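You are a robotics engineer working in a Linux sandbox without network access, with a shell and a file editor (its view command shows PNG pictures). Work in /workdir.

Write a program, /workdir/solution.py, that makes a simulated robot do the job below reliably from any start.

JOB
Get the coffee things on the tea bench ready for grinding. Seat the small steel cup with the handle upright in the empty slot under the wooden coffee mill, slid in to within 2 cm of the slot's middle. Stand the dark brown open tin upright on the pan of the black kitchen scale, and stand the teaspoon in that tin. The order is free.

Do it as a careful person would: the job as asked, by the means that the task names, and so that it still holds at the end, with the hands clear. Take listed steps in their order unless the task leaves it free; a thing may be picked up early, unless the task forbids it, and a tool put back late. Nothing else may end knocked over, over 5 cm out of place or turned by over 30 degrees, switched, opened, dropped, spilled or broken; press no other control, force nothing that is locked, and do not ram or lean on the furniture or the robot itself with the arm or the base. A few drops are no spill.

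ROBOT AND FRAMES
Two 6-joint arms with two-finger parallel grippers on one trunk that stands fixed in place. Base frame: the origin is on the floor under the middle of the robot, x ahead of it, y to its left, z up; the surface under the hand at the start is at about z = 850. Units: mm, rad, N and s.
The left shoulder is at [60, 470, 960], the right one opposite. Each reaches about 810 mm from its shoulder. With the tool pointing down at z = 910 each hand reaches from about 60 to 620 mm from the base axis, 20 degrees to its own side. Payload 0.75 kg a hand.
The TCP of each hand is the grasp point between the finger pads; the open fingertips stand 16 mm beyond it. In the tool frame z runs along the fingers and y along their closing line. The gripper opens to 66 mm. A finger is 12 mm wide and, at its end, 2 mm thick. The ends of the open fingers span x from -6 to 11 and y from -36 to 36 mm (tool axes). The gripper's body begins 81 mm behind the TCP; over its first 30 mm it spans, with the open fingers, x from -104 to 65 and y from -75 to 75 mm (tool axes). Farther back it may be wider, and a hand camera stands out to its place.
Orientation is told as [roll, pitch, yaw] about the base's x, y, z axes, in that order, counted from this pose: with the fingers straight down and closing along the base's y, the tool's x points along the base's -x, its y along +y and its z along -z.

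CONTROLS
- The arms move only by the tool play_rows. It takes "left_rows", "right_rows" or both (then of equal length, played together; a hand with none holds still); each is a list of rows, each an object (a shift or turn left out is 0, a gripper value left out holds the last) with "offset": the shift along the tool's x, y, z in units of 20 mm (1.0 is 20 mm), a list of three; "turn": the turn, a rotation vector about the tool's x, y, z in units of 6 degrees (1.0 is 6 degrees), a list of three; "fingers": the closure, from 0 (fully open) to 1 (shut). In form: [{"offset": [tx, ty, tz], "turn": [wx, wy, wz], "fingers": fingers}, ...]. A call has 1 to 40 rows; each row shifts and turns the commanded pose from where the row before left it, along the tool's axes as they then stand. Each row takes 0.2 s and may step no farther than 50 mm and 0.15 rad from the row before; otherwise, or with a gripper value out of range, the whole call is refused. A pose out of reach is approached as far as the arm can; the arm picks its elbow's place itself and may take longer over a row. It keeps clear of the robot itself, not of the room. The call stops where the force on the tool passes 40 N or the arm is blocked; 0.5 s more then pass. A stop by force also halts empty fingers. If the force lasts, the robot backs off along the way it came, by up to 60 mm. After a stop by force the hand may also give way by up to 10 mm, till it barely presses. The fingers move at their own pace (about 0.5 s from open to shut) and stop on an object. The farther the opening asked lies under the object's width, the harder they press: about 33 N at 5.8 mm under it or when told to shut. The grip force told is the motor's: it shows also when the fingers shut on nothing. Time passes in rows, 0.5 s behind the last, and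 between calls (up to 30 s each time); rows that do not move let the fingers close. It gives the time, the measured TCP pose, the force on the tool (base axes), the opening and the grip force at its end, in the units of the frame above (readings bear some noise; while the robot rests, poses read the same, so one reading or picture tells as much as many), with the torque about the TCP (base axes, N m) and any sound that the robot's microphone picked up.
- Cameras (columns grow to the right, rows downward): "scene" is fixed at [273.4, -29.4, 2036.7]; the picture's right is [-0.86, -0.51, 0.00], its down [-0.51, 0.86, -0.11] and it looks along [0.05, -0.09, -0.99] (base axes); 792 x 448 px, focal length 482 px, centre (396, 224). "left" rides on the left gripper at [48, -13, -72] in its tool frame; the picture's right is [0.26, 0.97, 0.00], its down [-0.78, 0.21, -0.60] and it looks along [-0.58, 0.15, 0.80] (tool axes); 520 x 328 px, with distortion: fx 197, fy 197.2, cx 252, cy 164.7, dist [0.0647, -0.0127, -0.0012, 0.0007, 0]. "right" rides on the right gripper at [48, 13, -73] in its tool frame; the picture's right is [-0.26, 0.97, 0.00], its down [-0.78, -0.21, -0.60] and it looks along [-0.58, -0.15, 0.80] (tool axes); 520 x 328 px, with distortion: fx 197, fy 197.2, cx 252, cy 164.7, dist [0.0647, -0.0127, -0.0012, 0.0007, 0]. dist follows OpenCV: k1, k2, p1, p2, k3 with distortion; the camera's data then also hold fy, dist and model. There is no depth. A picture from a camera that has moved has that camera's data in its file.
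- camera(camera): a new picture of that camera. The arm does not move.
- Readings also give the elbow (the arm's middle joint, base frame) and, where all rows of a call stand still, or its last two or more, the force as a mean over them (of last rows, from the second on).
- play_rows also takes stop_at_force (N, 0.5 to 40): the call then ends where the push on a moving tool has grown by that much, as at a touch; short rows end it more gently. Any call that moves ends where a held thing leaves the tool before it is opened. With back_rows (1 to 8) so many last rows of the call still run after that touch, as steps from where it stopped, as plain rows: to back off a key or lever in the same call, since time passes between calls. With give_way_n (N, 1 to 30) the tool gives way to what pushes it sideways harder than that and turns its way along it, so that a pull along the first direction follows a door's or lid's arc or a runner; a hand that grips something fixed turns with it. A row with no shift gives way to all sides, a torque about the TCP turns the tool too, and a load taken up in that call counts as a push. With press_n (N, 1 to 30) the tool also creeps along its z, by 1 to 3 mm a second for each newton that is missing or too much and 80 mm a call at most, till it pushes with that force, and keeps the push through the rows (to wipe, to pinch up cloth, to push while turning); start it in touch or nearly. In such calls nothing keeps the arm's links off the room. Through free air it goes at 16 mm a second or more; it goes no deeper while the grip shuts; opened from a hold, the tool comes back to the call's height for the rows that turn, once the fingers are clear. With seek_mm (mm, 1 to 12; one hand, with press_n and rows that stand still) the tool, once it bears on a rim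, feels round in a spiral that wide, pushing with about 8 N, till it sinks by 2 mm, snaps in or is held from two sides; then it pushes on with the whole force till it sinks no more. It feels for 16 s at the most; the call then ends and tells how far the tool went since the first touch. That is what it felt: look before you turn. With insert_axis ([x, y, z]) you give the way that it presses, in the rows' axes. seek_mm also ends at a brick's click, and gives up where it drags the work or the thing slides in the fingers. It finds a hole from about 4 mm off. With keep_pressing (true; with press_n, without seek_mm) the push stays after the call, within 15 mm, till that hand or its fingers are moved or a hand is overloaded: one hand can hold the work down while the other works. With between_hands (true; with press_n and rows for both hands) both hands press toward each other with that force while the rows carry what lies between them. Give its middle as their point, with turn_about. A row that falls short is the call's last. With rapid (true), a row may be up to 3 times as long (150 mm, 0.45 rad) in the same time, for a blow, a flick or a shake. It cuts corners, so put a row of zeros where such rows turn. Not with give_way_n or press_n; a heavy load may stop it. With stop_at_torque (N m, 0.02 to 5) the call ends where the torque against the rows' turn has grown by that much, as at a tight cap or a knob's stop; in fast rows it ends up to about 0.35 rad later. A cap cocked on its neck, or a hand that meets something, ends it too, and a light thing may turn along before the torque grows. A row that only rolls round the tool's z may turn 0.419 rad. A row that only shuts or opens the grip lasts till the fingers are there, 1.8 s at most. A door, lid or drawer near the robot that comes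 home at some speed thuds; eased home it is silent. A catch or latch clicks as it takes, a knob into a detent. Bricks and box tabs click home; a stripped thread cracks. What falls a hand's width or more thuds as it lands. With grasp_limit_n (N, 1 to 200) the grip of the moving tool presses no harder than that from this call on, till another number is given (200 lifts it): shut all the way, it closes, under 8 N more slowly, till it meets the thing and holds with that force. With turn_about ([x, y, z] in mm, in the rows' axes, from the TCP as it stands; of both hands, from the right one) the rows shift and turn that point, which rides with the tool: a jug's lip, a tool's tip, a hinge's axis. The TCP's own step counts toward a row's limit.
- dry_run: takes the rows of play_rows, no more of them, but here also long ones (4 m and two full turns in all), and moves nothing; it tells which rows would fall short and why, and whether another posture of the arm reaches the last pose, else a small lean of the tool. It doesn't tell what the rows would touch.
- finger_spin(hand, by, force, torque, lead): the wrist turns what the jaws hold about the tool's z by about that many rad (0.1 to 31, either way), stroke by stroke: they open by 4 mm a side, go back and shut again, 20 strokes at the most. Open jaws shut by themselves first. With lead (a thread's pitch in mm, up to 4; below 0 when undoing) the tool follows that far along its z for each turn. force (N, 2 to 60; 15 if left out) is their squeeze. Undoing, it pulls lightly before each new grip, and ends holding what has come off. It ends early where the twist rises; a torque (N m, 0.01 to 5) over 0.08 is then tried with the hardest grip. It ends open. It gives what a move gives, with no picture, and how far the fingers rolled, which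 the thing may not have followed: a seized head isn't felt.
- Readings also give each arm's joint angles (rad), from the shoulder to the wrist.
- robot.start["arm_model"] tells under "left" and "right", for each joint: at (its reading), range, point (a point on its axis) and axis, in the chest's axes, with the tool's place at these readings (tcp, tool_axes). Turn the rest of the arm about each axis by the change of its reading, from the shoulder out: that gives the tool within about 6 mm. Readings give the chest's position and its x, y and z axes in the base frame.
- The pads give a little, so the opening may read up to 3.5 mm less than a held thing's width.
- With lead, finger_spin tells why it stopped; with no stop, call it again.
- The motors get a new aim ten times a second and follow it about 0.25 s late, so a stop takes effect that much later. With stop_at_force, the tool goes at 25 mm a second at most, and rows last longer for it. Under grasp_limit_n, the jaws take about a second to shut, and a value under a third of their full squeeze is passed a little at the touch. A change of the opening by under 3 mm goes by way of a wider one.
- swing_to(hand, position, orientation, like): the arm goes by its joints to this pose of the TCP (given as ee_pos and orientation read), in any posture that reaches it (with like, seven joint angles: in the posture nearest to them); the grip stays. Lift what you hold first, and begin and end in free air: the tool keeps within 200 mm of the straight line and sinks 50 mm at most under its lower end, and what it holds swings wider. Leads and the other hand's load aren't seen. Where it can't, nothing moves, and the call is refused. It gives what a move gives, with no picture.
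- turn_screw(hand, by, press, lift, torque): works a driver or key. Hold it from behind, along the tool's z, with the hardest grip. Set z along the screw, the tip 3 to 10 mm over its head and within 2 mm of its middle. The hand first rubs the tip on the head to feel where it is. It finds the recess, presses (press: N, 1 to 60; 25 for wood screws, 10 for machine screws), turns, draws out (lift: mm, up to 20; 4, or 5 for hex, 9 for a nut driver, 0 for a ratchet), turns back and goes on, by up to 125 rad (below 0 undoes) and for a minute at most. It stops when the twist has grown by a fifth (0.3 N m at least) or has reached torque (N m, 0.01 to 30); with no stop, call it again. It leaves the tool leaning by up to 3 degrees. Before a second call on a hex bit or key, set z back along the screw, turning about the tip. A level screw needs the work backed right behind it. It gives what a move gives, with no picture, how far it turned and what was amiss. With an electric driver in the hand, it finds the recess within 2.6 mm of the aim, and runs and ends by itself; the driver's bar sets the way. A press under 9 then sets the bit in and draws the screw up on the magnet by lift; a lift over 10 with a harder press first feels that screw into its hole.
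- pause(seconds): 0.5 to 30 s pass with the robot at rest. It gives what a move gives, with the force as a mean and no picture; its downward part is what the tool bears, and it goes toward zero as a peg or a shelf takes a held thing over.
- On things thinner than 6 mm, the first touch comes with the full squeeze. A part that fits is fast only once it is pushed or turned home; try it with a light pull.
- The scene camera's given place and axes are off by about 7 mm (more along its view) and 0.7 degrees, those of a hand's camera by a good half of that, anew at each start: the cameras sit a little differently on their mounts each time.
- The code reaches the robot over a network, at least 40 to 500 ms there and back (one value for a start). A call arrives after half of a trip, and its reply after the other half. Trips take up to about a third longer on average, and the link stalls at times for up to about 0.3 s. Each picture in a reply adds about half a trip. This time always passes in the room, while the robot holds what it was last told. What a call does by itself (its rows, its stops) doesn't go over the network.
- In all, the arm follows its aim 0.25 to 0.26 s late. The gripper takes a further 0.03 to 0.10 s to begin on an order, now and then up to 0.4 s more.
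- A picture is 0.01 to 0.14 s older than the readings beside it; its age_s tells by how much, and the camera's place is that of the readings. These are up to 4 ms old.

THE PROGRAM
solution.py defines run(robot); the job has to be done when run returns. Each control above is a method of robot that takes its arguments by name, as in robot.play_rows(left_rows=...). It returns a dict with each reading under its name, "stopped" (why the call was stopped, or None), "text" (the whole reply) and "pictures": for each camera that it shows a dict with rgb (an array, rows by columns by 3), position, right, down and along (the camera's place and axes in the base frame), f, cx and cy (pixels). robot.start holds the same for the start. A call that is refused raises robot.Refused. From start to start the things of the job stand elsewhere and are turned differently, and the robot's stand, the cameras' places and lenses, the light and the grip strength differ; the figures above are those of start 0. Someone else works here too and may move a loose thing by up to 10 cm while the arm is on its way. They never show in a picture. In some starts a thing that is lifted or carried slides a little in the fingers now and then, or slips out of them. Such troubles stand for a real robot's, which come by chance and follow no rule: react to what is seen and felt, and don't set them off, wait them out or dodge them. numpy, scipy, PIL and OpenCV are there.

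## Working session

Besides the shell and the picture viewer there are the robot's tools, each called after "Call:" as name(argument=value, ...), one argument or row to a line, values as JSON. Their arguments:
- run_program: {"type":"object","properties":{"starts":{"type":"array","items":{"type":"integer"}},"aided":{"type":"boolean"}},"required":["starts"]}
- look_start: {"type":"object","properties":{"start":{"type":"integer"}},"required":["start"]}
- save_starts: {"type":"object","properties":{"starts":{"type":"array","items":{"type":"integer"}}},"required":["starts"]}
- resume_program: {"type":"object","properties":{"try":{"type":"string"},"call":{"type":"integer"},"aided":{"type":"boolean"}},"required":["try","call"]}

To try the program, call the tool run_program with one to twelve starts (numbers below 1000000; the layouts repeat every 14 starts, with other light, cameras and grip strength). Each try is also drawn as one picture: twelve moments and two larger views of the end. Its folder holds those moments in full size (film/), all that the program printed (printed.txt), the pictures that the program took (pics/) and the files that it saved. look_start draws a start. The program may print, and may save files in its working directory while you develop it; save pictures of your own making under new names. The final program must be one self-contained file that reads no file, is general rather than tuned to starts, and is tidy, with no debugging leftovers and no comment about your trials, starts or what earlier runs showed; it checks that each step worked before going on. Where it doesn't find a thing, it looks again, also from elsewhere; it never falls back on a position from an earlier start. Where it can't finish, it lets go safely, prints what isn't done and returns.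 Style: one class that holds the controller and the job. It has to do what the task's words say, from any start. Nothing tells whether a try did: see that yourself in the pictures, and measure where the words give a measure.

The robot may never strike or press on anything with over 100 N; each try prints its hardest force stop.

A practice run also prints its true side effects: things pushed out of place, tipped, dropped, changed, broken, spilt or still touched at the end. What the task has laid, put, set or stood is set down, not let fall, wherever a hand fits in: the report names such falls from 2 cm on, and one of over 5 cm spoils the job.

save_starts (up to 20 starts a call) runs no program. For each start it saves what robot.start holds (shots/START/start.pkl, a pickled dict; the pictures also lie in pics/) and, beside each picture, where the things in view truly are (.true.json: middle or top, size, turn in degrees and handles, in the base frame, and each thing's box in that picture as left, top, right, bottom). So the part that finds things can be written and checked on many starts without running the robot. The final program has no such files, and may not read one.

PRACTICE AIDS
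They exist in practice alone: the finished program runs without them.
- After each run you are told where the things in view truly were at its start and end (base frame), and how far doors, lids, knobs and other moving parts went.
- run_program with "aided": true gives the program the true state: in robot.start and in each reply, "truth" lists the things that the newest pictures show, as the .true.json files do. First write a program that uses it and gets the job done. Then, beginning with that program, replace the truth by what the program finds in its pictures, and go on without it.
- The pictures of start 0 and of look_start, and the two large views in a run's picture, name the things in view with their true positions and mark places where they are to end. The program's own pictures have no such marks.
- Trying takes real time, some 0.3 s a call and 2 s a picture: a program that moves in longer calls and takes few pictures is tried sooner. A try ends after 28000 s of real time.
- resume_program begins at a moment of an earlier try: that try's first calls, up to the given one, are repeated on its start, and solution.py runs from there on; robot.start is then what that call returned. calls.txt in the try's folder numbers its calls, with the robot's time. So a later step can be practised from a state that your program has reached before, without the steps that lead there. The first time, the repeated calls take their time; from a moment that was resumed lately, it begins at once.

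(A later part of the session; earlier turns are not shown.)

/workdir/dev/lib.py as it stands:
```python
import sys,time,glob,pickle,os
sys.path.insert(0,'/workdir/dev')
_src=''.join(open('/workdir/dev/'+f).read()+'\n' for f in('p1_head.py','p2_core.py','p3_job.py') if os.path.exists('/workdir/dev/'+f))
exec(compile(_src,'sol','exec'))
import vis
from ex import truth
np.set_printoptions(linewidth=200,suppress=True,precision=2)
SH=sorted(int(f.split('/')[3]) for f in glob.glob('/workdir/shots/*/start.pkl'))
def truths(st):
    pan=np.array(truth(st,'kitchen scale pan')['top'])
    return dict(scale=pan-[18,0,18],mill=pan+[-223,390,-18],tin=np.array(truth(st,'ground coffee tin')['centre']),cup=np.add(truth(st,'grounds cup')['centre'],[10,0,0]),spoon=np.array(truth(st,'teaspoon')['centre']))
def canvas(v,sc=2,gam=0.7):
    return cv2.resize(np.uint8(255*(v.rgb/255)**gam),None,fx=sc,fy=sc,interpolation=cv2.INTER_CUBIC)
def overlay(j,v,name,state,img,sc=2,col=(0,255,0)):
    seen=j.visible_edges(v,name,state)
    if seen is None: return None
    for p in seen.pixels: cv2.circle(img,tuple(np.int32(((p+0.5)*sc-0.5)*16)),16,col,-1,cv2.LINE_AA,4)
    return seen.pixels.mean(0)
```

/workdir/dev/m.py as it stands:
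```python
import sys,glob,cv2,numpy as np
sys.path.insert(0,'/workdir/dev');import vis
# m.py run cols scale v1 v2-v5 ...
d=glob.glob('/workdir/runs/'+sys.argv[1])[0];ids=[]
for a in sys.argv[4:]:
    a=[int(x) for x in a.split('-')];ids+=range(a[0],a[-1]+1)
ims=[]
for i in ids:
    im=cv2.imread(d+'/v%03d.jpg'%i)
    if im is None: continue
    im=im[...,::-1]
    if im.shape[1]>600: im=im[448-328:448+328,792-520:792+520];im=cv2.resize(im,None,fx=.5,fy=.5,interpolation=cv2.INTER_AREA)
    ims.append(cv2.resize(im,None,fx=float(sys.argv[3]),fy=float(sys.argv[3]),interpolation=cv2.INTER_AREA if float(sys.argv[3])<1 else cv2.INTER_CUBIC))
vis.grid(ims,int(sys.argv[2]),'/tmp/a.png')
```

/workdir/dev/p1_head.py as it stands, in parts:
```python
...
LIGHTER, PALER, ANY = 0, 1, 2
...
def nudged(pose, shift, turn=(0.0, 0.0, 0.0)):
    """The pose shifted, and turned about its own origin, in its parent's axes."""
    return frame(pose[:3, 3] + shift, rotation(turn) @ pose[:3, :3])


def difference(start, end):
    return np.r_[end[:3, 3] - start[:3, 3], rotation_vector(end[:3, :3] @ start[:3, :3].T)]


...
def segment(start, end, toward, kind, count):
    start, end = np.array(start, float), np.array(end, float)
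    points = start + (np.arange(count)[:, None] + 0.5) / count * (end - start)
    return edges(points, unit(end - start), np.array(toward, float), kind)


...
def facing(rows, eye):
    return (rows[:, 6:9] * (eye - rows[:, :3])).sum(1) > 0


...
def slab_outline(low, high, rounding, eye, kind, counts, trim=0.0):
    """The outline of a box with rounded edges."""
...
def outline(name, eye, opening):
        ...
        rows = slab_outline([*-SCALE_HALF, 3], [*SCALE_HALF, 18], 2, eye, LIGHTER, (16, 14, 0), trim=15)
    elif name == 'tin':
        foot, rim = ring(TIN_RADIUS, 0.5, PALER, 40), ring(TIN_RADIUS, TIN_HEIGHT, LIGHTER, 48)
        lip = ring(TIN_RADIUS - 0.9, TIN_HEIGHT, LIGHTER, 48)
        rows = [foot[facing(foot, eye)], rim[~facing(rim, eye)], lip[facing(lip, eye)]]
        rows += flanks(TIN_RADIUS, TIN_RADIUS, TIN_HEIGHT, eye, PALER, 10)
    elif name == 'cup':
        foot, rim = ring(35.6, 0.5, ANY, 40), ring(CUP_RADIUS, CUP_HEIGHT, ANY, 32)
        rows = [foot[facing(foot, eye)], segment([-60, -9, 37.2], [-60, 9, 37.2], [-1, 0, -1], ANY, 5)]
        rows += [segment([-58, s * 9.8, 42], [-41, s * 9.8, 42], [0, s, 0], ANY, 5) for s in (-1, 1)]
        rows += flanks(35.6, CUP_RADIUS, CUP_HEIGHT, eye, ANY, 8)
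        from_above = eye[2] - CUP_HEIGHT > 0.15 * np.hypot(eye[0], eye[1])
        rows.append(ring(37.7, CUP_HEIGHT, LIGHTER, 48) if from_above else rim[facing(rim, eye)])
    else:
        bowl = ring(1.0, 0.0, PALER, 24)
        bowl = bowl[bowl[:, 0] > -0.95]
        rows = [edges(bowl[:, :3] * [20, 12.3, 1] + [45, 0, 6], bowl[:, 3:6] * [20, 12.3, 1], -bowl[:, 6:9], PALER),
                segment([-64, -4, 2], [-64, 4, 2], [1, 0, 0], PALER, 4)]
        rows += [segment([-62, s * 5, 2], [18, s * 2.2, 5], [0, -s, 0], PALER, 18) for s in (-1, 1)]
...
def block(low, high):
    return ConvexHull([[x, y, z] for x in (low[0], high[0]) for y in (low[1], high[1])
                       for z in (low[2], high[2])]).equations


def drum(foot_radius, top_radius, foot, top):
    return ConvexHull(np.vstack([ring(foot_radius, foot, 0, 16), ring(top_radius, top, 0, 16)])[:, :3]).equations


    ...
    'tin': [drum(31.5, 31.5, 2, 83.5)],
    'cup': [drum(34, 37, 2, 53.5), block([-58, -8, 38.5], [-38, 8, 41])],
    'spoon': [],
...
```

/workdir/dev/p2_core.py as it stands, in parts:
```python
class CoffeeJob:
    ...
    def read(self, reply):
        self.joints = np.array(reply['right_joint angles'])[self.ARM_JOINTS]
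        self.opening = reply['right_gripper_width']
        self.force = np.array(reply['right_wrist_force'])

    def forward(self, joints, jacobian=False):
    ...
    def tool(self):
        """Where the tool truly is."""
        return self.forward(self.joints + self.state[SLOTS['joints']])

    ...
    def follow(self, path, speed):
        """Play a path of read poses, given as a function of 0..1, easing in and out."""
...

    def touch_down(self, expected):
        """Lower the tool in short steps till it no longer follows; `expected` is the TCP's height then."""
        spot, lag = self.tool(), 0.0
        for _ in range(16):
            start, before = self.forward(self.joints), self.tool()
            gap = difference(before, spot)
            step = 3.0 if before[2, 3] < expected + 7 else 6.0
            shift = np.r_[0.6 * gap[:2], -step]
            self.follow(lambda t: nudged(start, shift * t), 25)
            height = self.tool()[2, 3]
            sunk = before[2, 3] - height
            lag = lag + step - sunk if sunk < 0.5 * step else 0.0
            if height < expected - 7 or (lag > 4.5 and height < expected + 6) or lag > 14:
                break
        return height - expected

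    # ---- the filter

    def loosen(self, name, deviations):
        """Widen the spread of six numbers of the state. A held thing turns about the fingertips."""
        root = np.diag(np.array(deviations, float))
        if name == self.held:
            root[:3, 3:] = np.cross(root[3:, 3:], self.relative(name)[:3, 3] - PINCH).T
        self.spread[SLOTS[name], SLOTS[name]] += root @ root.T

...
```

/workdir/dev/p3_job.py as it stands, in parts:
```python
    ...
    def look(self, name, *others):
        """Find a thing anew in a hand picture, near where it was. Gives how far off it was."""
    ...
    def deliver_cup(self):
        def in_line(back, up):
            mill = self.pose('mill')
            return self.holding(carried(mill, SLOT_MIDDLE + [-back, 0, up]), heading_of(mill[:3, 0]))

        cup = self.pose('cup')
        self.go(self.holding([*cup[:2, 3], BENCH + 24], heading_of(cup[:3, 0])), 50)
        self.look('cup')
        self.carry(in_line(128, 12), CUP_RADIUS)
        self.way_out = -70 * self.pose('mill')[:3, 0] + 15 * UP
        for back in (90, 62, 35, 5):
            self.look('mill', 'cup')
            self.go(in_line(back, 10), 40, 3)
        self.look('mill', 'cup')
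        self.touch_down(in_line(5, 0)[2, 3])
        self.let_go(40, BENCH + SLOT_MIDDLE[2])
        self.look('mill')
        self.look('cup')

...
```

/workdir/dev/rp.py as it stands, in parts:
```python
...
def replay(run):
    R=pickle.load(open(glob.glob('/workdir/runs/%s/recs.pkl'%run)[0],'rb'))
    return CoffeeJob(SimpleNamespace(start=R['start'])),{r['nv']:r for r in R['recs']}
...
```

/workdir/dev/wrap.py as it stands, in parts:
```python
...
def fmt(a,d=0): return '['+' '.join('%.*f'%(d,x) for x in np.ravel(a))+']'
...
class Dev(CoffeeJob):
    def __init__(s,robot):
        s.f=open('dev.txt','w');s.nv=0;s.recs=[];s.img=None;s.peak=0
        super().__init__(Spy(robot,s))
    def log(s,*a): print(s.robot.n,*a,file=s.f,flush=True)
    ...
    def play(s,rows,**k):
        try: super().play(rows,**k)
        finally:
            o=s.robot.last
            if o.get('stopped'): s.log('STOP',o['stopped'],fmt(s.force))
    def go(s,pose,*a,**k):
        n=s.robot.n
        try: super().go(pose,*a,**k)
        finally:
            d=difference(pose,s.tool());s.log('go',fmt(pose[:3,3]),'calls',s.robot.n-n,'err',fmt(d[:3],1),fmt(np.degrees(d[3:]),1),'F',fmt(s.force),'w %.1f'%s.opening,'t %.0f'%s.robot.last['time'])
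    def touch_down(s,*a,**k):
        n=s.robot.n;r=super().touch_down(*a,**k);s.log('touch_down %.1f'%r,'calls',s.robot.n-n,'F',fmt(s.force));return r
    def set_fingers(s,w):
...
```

View /tmp/a.png

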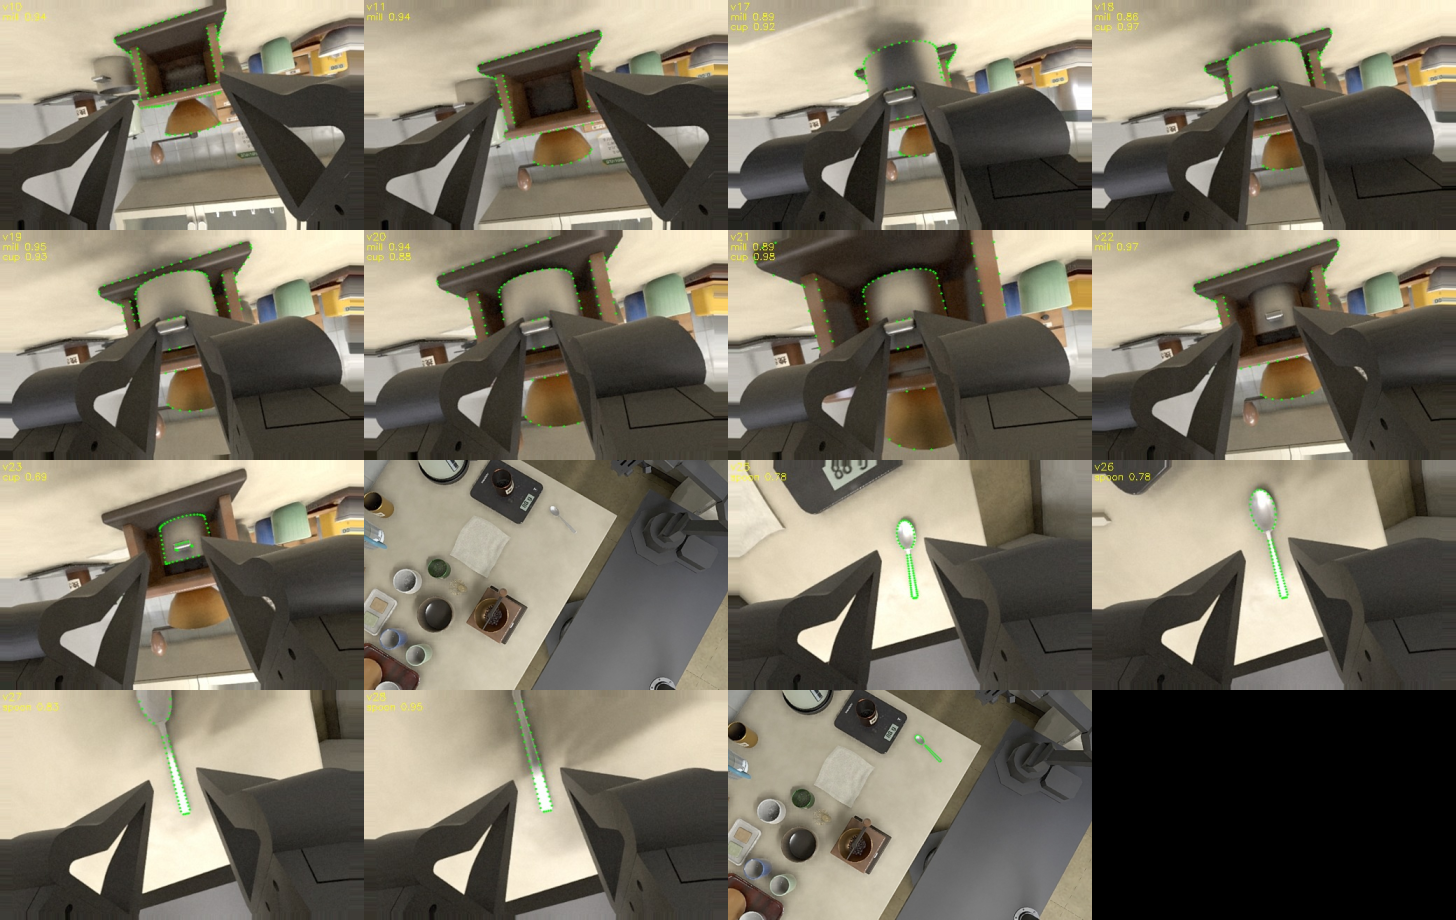

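```bash
cd /workdir/dev; python3 - <<'E'
s=open('p2_core.py').read()
a=s.index("    def touch_down(");b=s.index("    # ---- the filter")
s=s[:a]+'''    def touch_down(self, expected):
        """Lower the tool in short steps till something bears it. Gives its height over the expected one.

        Friction first holds the joints back as a touch would. Once the tool sinks freely,
        a small rise of the force or a small lag tells the touch.
        """
        spot, lag, free_force = self.tool(), 0.0, None
        for _ in range(24):
            start, before = self.forward(self.joints), self.tool()
            step = np.clip(0.5 * (before[2, 3] - expected - 2), 1.5, 5)
            drift = difference(before, spot)[:2]
            shift = np.r_[0.5 * drift * (np.linalg.norm(drift) > 2), -step]
            self.follow(lambda t: nudged(start, shift * t), 25)
            above = self.tool()[2, 3] - expected
            lag += step - (before[2, 3] - expected - above)
            if before[2, 3] - expected - above > 0.7 * step:
                lag, free_force = 0.0, self.force[2]
            near = free_force is not None and above < 6
            if above < -7 or lag > 16 or self.force[2] > 24 or (near and (lag > 4 or self.force[2] > free_force + 3.5)):
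                break
        return above

'''+s[b:]
open('p2_core.py','w').write(s)
s=open('wrap.py').read()
s=s.replace("n=s.robot.n;r=super().touch_down(*a,**k);s.log('touch_down %.1f'%r,'calls',s.robot.n-n,'F',fmt(s.force));return r",
"s.trace=[];r=super().touch_down(*a,**k);s.log('touch_down %.1f'%r,' '.join('%.1f/%.0f'%(z-a[0],f) for z,f in s.trace));return r")
s=s.replace("            o=s.robot.last\n","            o=s.robot.last;s.trace.append((s.tool()[2,3],s.force[2]))\n").replace("s.peak=0","s.trace=[]")
s=s.replace("d=difference(pose,s.tool());s.log(","d=difference(pose,s.tool())\n            if s.robot.n>n: s.log(")
open('wrap.py','w').write(s)
E
python3 - <<'E'
from rp import *
j,R=replay('008_start0')
for nv in(11,21,22,23):
    print(nv,[(t['name'],t.get('centre',t.get('top')),t.get('tilt')) for t in R[nv]['truth'] if 'cup bay' in t['name'] or t['name'] in('grounds cup','coffee mill')])
E
python3 rp.py 3 3 008_start0:23:0:160,130 008_start0:21:1:160,130 008_start0:11:0:160,130
```

```text
11 [('grounds cup', [406.0, -58.0, 878.0], 0), ('coffee mill cup bay', [405.0, 70.0, 862.0], None), ('coffee mill', [410.0, 70.0, 927.0], 0)]
21 [('grounds cup', [393.0, 69.0, 898.0], 2), ('coffee mill cup bay', [405.0, 70.0, 862.0], None), ('coffee mill', [410.0, 70.0, 927.0], 0)]
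22 [('grounds cup', [395.0, 72.0, 890.0], 0), ('coffee mill cup bay', [405.0, 70.0, 862.0], None), ('coffee mill', [410.0, 70.0, 927.0], 0)]
23 [('grounds cup', [395.0, 72.0, 890.0], 0), ('coffee mill cup bay', [405.0, 70.0, 862.0], None), ('coffee mill', [410.0, 70.0, 927.0], 0)]
008_start0:23:0:160,130 cup old 0.69 new 0.69
008_start0:21:1:160,130 cup old 0.98 new 0.98
008_start0:11:0:160,130 mill old 0.94 new 0.94
```

View /tmp/a.png

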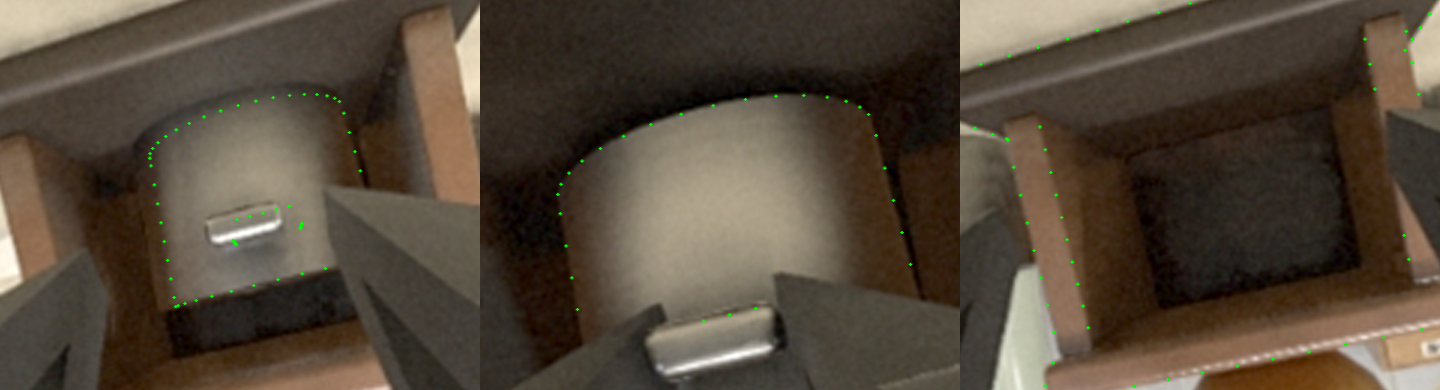

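```bash
cd /workdir/dev; python3 - <<'E'
s=open('p1_head.py').read()
s=s.replace("""        rows = [foot[facing(foot, eye)], segment([-60, -9, 37.2], [-60, 9, 37.2], [-1, 0, -1], ANY, 5)]
        rows += [segment([-58, s * 9.8, 42], [-41, s * 9.8, 42], [0, s, 0], ANY, 5) for s in (-1, 1)]
""","""        rows = [foot[facing(foot, eye)]] + slab_outline([-60, -10, 37], [-39, 10, 43], 1.2, eye, ANY, (4, 6, 2))
""")
s=s.replace("drum(34, 37, 2, 53.5), block([-58, -8, 38.5], [-38, 8, 41])","drum(34, 37, 2, 53.5), block([-58, -8, 39], [-38, 8, 41])")
open('p1_head.py','w').write(s)
s=open('p3_job.py').read()
s=s.replace("""        for back in (90, 62, 35, 5):
            self.look('mill', 'cup')
            self.go(in_line(back, 10), 40, 3)
""","""        for back, up in ((90, 10), (62, 10), (32, 9), (0, 7)):
            self.look('mill', 'cup')
            self.go(in_line(back, up), 40, 3)
""").replace("in_line(5, 0)","in_line(0, 0)")
open('p3_job.py','w').write(s)
E
python3 rp.py 3 3 008_start0:23:0:160,130 008_start0:{12,13,14,15,16}:0:160,130
```

```text
008_start0:23:0:160,130 cup old 0.69 new 0.63
008_start0:12:0:160,130 cup old 0.83 new 0.79
008_start0:13:0:160,130 cup old 0.84 new 0.77
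008_start0:14:0:160,130 cup old 0.83 new 0.75
008_start0:15:0:160,130 cup old 0.92 new 0.87
008_start0:16:0:160,130 cup old 0.94 new 0.91
```

Call:
run_program(
  starts=[2],
  aided=true,
)

```text
start 2: the program ran to its end; ended at 209 s after 151 calls; force stops 0; side effects: none; picture: runs/009_start2/film.png
truly, at the start (base frame, mm): grounds cup middle [440.0, -207.0, 878.0], turned -90.0 degrees; ground coffee tin middle [435.0, -358.0, 892.0], turned 15.0 degrees; kitchen scale pan top [633.0, -320.0, 868.0], turned -90.0 degrees; teaspoon middle [336.0, -384.0, 852.0], turned 81.0 degrees; kitchen scale tare button middle [529.0, -375.0, 869.0], slid to -0.0 (shut 0.0, open 2.0); guest cup middle [575.0, 470.0, 882.0], turned -90.0 degrees; tea cup middle [560.0, 310.0, 889.0], turned -90.0 degrees; guest cup middle [575.0, 610.0, 882.0], turned -90.0 degrees; kitchen scale middle [615.0, -320.0, 859.0], turned -90.0 degrees; serving tray middle [635.0, 540.0, 859.0], turned -90.0 degrees; wooden saucer middle [685.0, 470.0, 863.0], turned -90.0 degrees; tea cup middle [660.0, 310.0, 889.0], turned -90.0 degrees; wooden saucer middle [685.0, 610.0, 863.0], turned -90.0 degrees; matcha bowl middle [580.0, 170.0, 885.0], turned -90.0 degrees
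truly, at the end (base frame, mm): ground coffee tin middle [435.0, -358.0, 892.0], turned 15.0 degrees; kitchen scale pan top [633.0, -320.0, 868.0], turned -90.0 degrees; teaspoon middle [453.0, -355.0, 910.0], turned -163.0 degrees; guest cup middle [575.0, 470.0, 882.0], turned -90.0 degrees; tea cup middle [560.0, 310.0, 889.0], turned -90.0 degrees; guest cup middle [575.0, 610.0, 882.0], turned -90.0 degrees; serving tray middle [635.0, 540.0, 859.0], turned -90.0 degrees; kitchen scale tare button middle [529.0, -375.0, 869.0], slid to -0.0 (shut 0.0, open 2.0); wooden saucer middle [685.0, 470.0, 863.0], turned -90.0 degrees; tea cup middle [660.0, 310.0, 889.0], turned -90.0 degrees; wooden saucer middle [685.0, 610.0, 863.0], turned -90.0 degrees; matcha bowl middle [580.0, 170.0, 885.0], turned -90.0 degrees
truly, parts that move: kitchen scale tare button slides from 0 (shut) to 2 (open) mm: -0 at the start, -0 to -0 on the way, -0 at the end; coffee mill crank turns from 0 (shut) to 360 (open) degrees: -0 at the start, -0 to -0 on the way, 0 at the end; kettle switch turns from 0 (shut) to 14 (open) degrees: 0 at the start, 0 to 0 on the way, 0 at the end; tea chest top drawer slides from 0 (shut) to 416 (open) mm: 0 at the start, 0 to 0 on the way, 0 at the end
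Trouble with the tin: the tin is not where it was.
Trouble with the tin: the tin is not where it was.
Trouble with the tin: the tin is not where it was.
```

```bash
cd /workdir/runs/009_start2; grep -v PIC dev.txt | cut -c1-170 | sed -n '7,22p'; echo ...; sed -n '/== fetch_spoon/,$p' dev.txt | grep -E "see|touch|fingers|==" | cut -c1-200; grep touch dev.txt | head -1; grep -c PIC dev.txt; N=$(grep -c PIC dev.txt); python3 /workdir/dev/m.py 009_start2 4 0.7 3-6 $((N-8))-$((N-1))
```

```text
2 == fetch_tin
3 fingers 40 -> 40.0 grip 0.0
5 go [391 -425 999] calls 1 err [1.1 0.2 1.7] [-0.3 -0.7 0.1] F [1 -2 8] w 40.0 t 16
6   see tin  q 0.52 no slack 2.5 moved 34.5 at [461 -374 850] hd 0 tilt 0.0 dq [-0.0 -0.0 -0.0 -0.0 -0.0 0.0]
6   see tin  q 0.35 no slack 10 moved 63.0 at [461 -374 850] hd 0 tilt 0.0 dq [-0.0 -0.0 -0.0 -0.0 -0.0 0.0]
8 go [392 -424 1071] calls 2 err [0.4 0.1 0.5] [0.4 0.1 -0.0] F [1 2 -10] w 40.0 t 20
8 == survey ['tin']
9 go [393 -424 1090] calls 1 err [-0.4 0.5 1.5] [0.2 -0.1 0.1] F [0 1 -10] w 40.0 t 20
11   find tin True [462 -374 850] hd 0
11 == fetch_tin
12 fingers 40 -> 40.0 grip 0.0
14 go [392 -425 1090] calls 1 err [-0.1 1.1 0.4] [0.2 -0.2 -0.1] F [-0 0 8] w 40.0 t 28
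15 go [392 -425 999] calls 1 err [-0.0 1.5 0.5] [0.1 -0.0 0.3] F [0 0 8] w 40.0 t 30
16   see tin  q 0.34 no slack 2.5 moved 66.5 at [462 -374 850] hd 0 tilt 0.0 dq [-0.0 -0.0 -0.0 -0.0 -0.0 0.0]
16   see tin  q 0.38 no slack 10 moved 65.3 at [462 -374 850] hd 0 tilt 0.0 dq [-0.0 -0.0 -0.0 -0.0 -0.0 0.0]
18 go [392 -423 1070] calls 2 err [0.1 -1.3 0.9] [-0.1 0.0 -0.2] F [3 0 -7] w 40.0 t 34
...
98 == fetch_spoon
99 fingers 34 -> 34.1 grip 0.1
103   see spoon  q 0.76 OK slack 2.5 moved 13.4 at [335 -393 850] hd 79 tilt 0.0 dq [-0.1 -0.0 0.7 -1.8 -1.0 0.5]
105   see spoon  q 0.74 OK slack 2.5 moved 1.9 at [335 -394 850] hd 80 tilt 0.1 dq [0.0 -0.1 0.7 -2.5 -1.0 0.6]
107   see spoon  q 0.79 OK slack 2.5 moved 3.9 at [337 -393 850] hd 80 tilt 0.1 dq [-0.0 -0.6 0.4 -2.3 -1.2 0.4]
109   see spoon  q 0.74 OK slack 2.5 moved 2.1 at [338 -391 850] hd 80 tilt 0.1 dq [-0.1 -0.6 0.4 -2.1 -1.3 0.3]
114 touch_down 0.7 7.8/7 4.6/6 3.3/6 1.6/8 0.7/14
115 fingers 0 -> 8.4 grip 25.1
116 == deliver_spoon
119   see spoon held q 0.80 OK slack 4 moved 9.9 at [336 -397 873] hd 80 tilt 7.5 dq [-0.1 -0.6 0.4 -2.1 -1.3 0.3]
124   see spoon held q 0.78 OK slack 4 moved 6.0 at [309 -399 981] hd -167 tilt 74.6 dq [-0.1 -0.6 0.4 -2.1 -1.3 0.3]
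125   see tin  q 0.67 OK slack 2.5 moved 9.0 at [450 -364 850] hd 0 tilt 0.0 dq [-0.4 -0.4 -0.3 -2.1 -1.2 -0.2]
125   see scale  q 0.85 OK slack 2 moved 3.1 at [630 -329 850] hd -1 tilt 0.1 dq [-0.3 -0.4 -0.3 -2.0 -1.1 -0.1]
143 touch_down -1.5 9.3/8 5.7/8 3.7/9 2.2/10 1.0/9 0.2/9 -0.6/10 -0.9/11 -1.1/11 -1.5/12
143 == let_go
144 fingers 30 -> 30.4 grip 0.0
147   see tin  q 0.59 OK slack 2.5 moved 7.2 at [447 -362 850] hd 0 tilt 0.1 dq [-0.8 0.0 -0.0 -1.3 -1.5 0.0]
147   see scale  q 0.92 OK slack 2 moved 4.1 at [627 -329 850] hd -1 tilt 0.0 dq [-0.7 0.3 -0.0 -1.5 -1.9 0.0]
147 == survey []
88 touch_down -1.9 5.2/2 4.2/3 4.4/2 2.5/4 0.4/4 0.7/3 -1.4/4 -1.3/6 -1.4/6 -1.9/7
33
```

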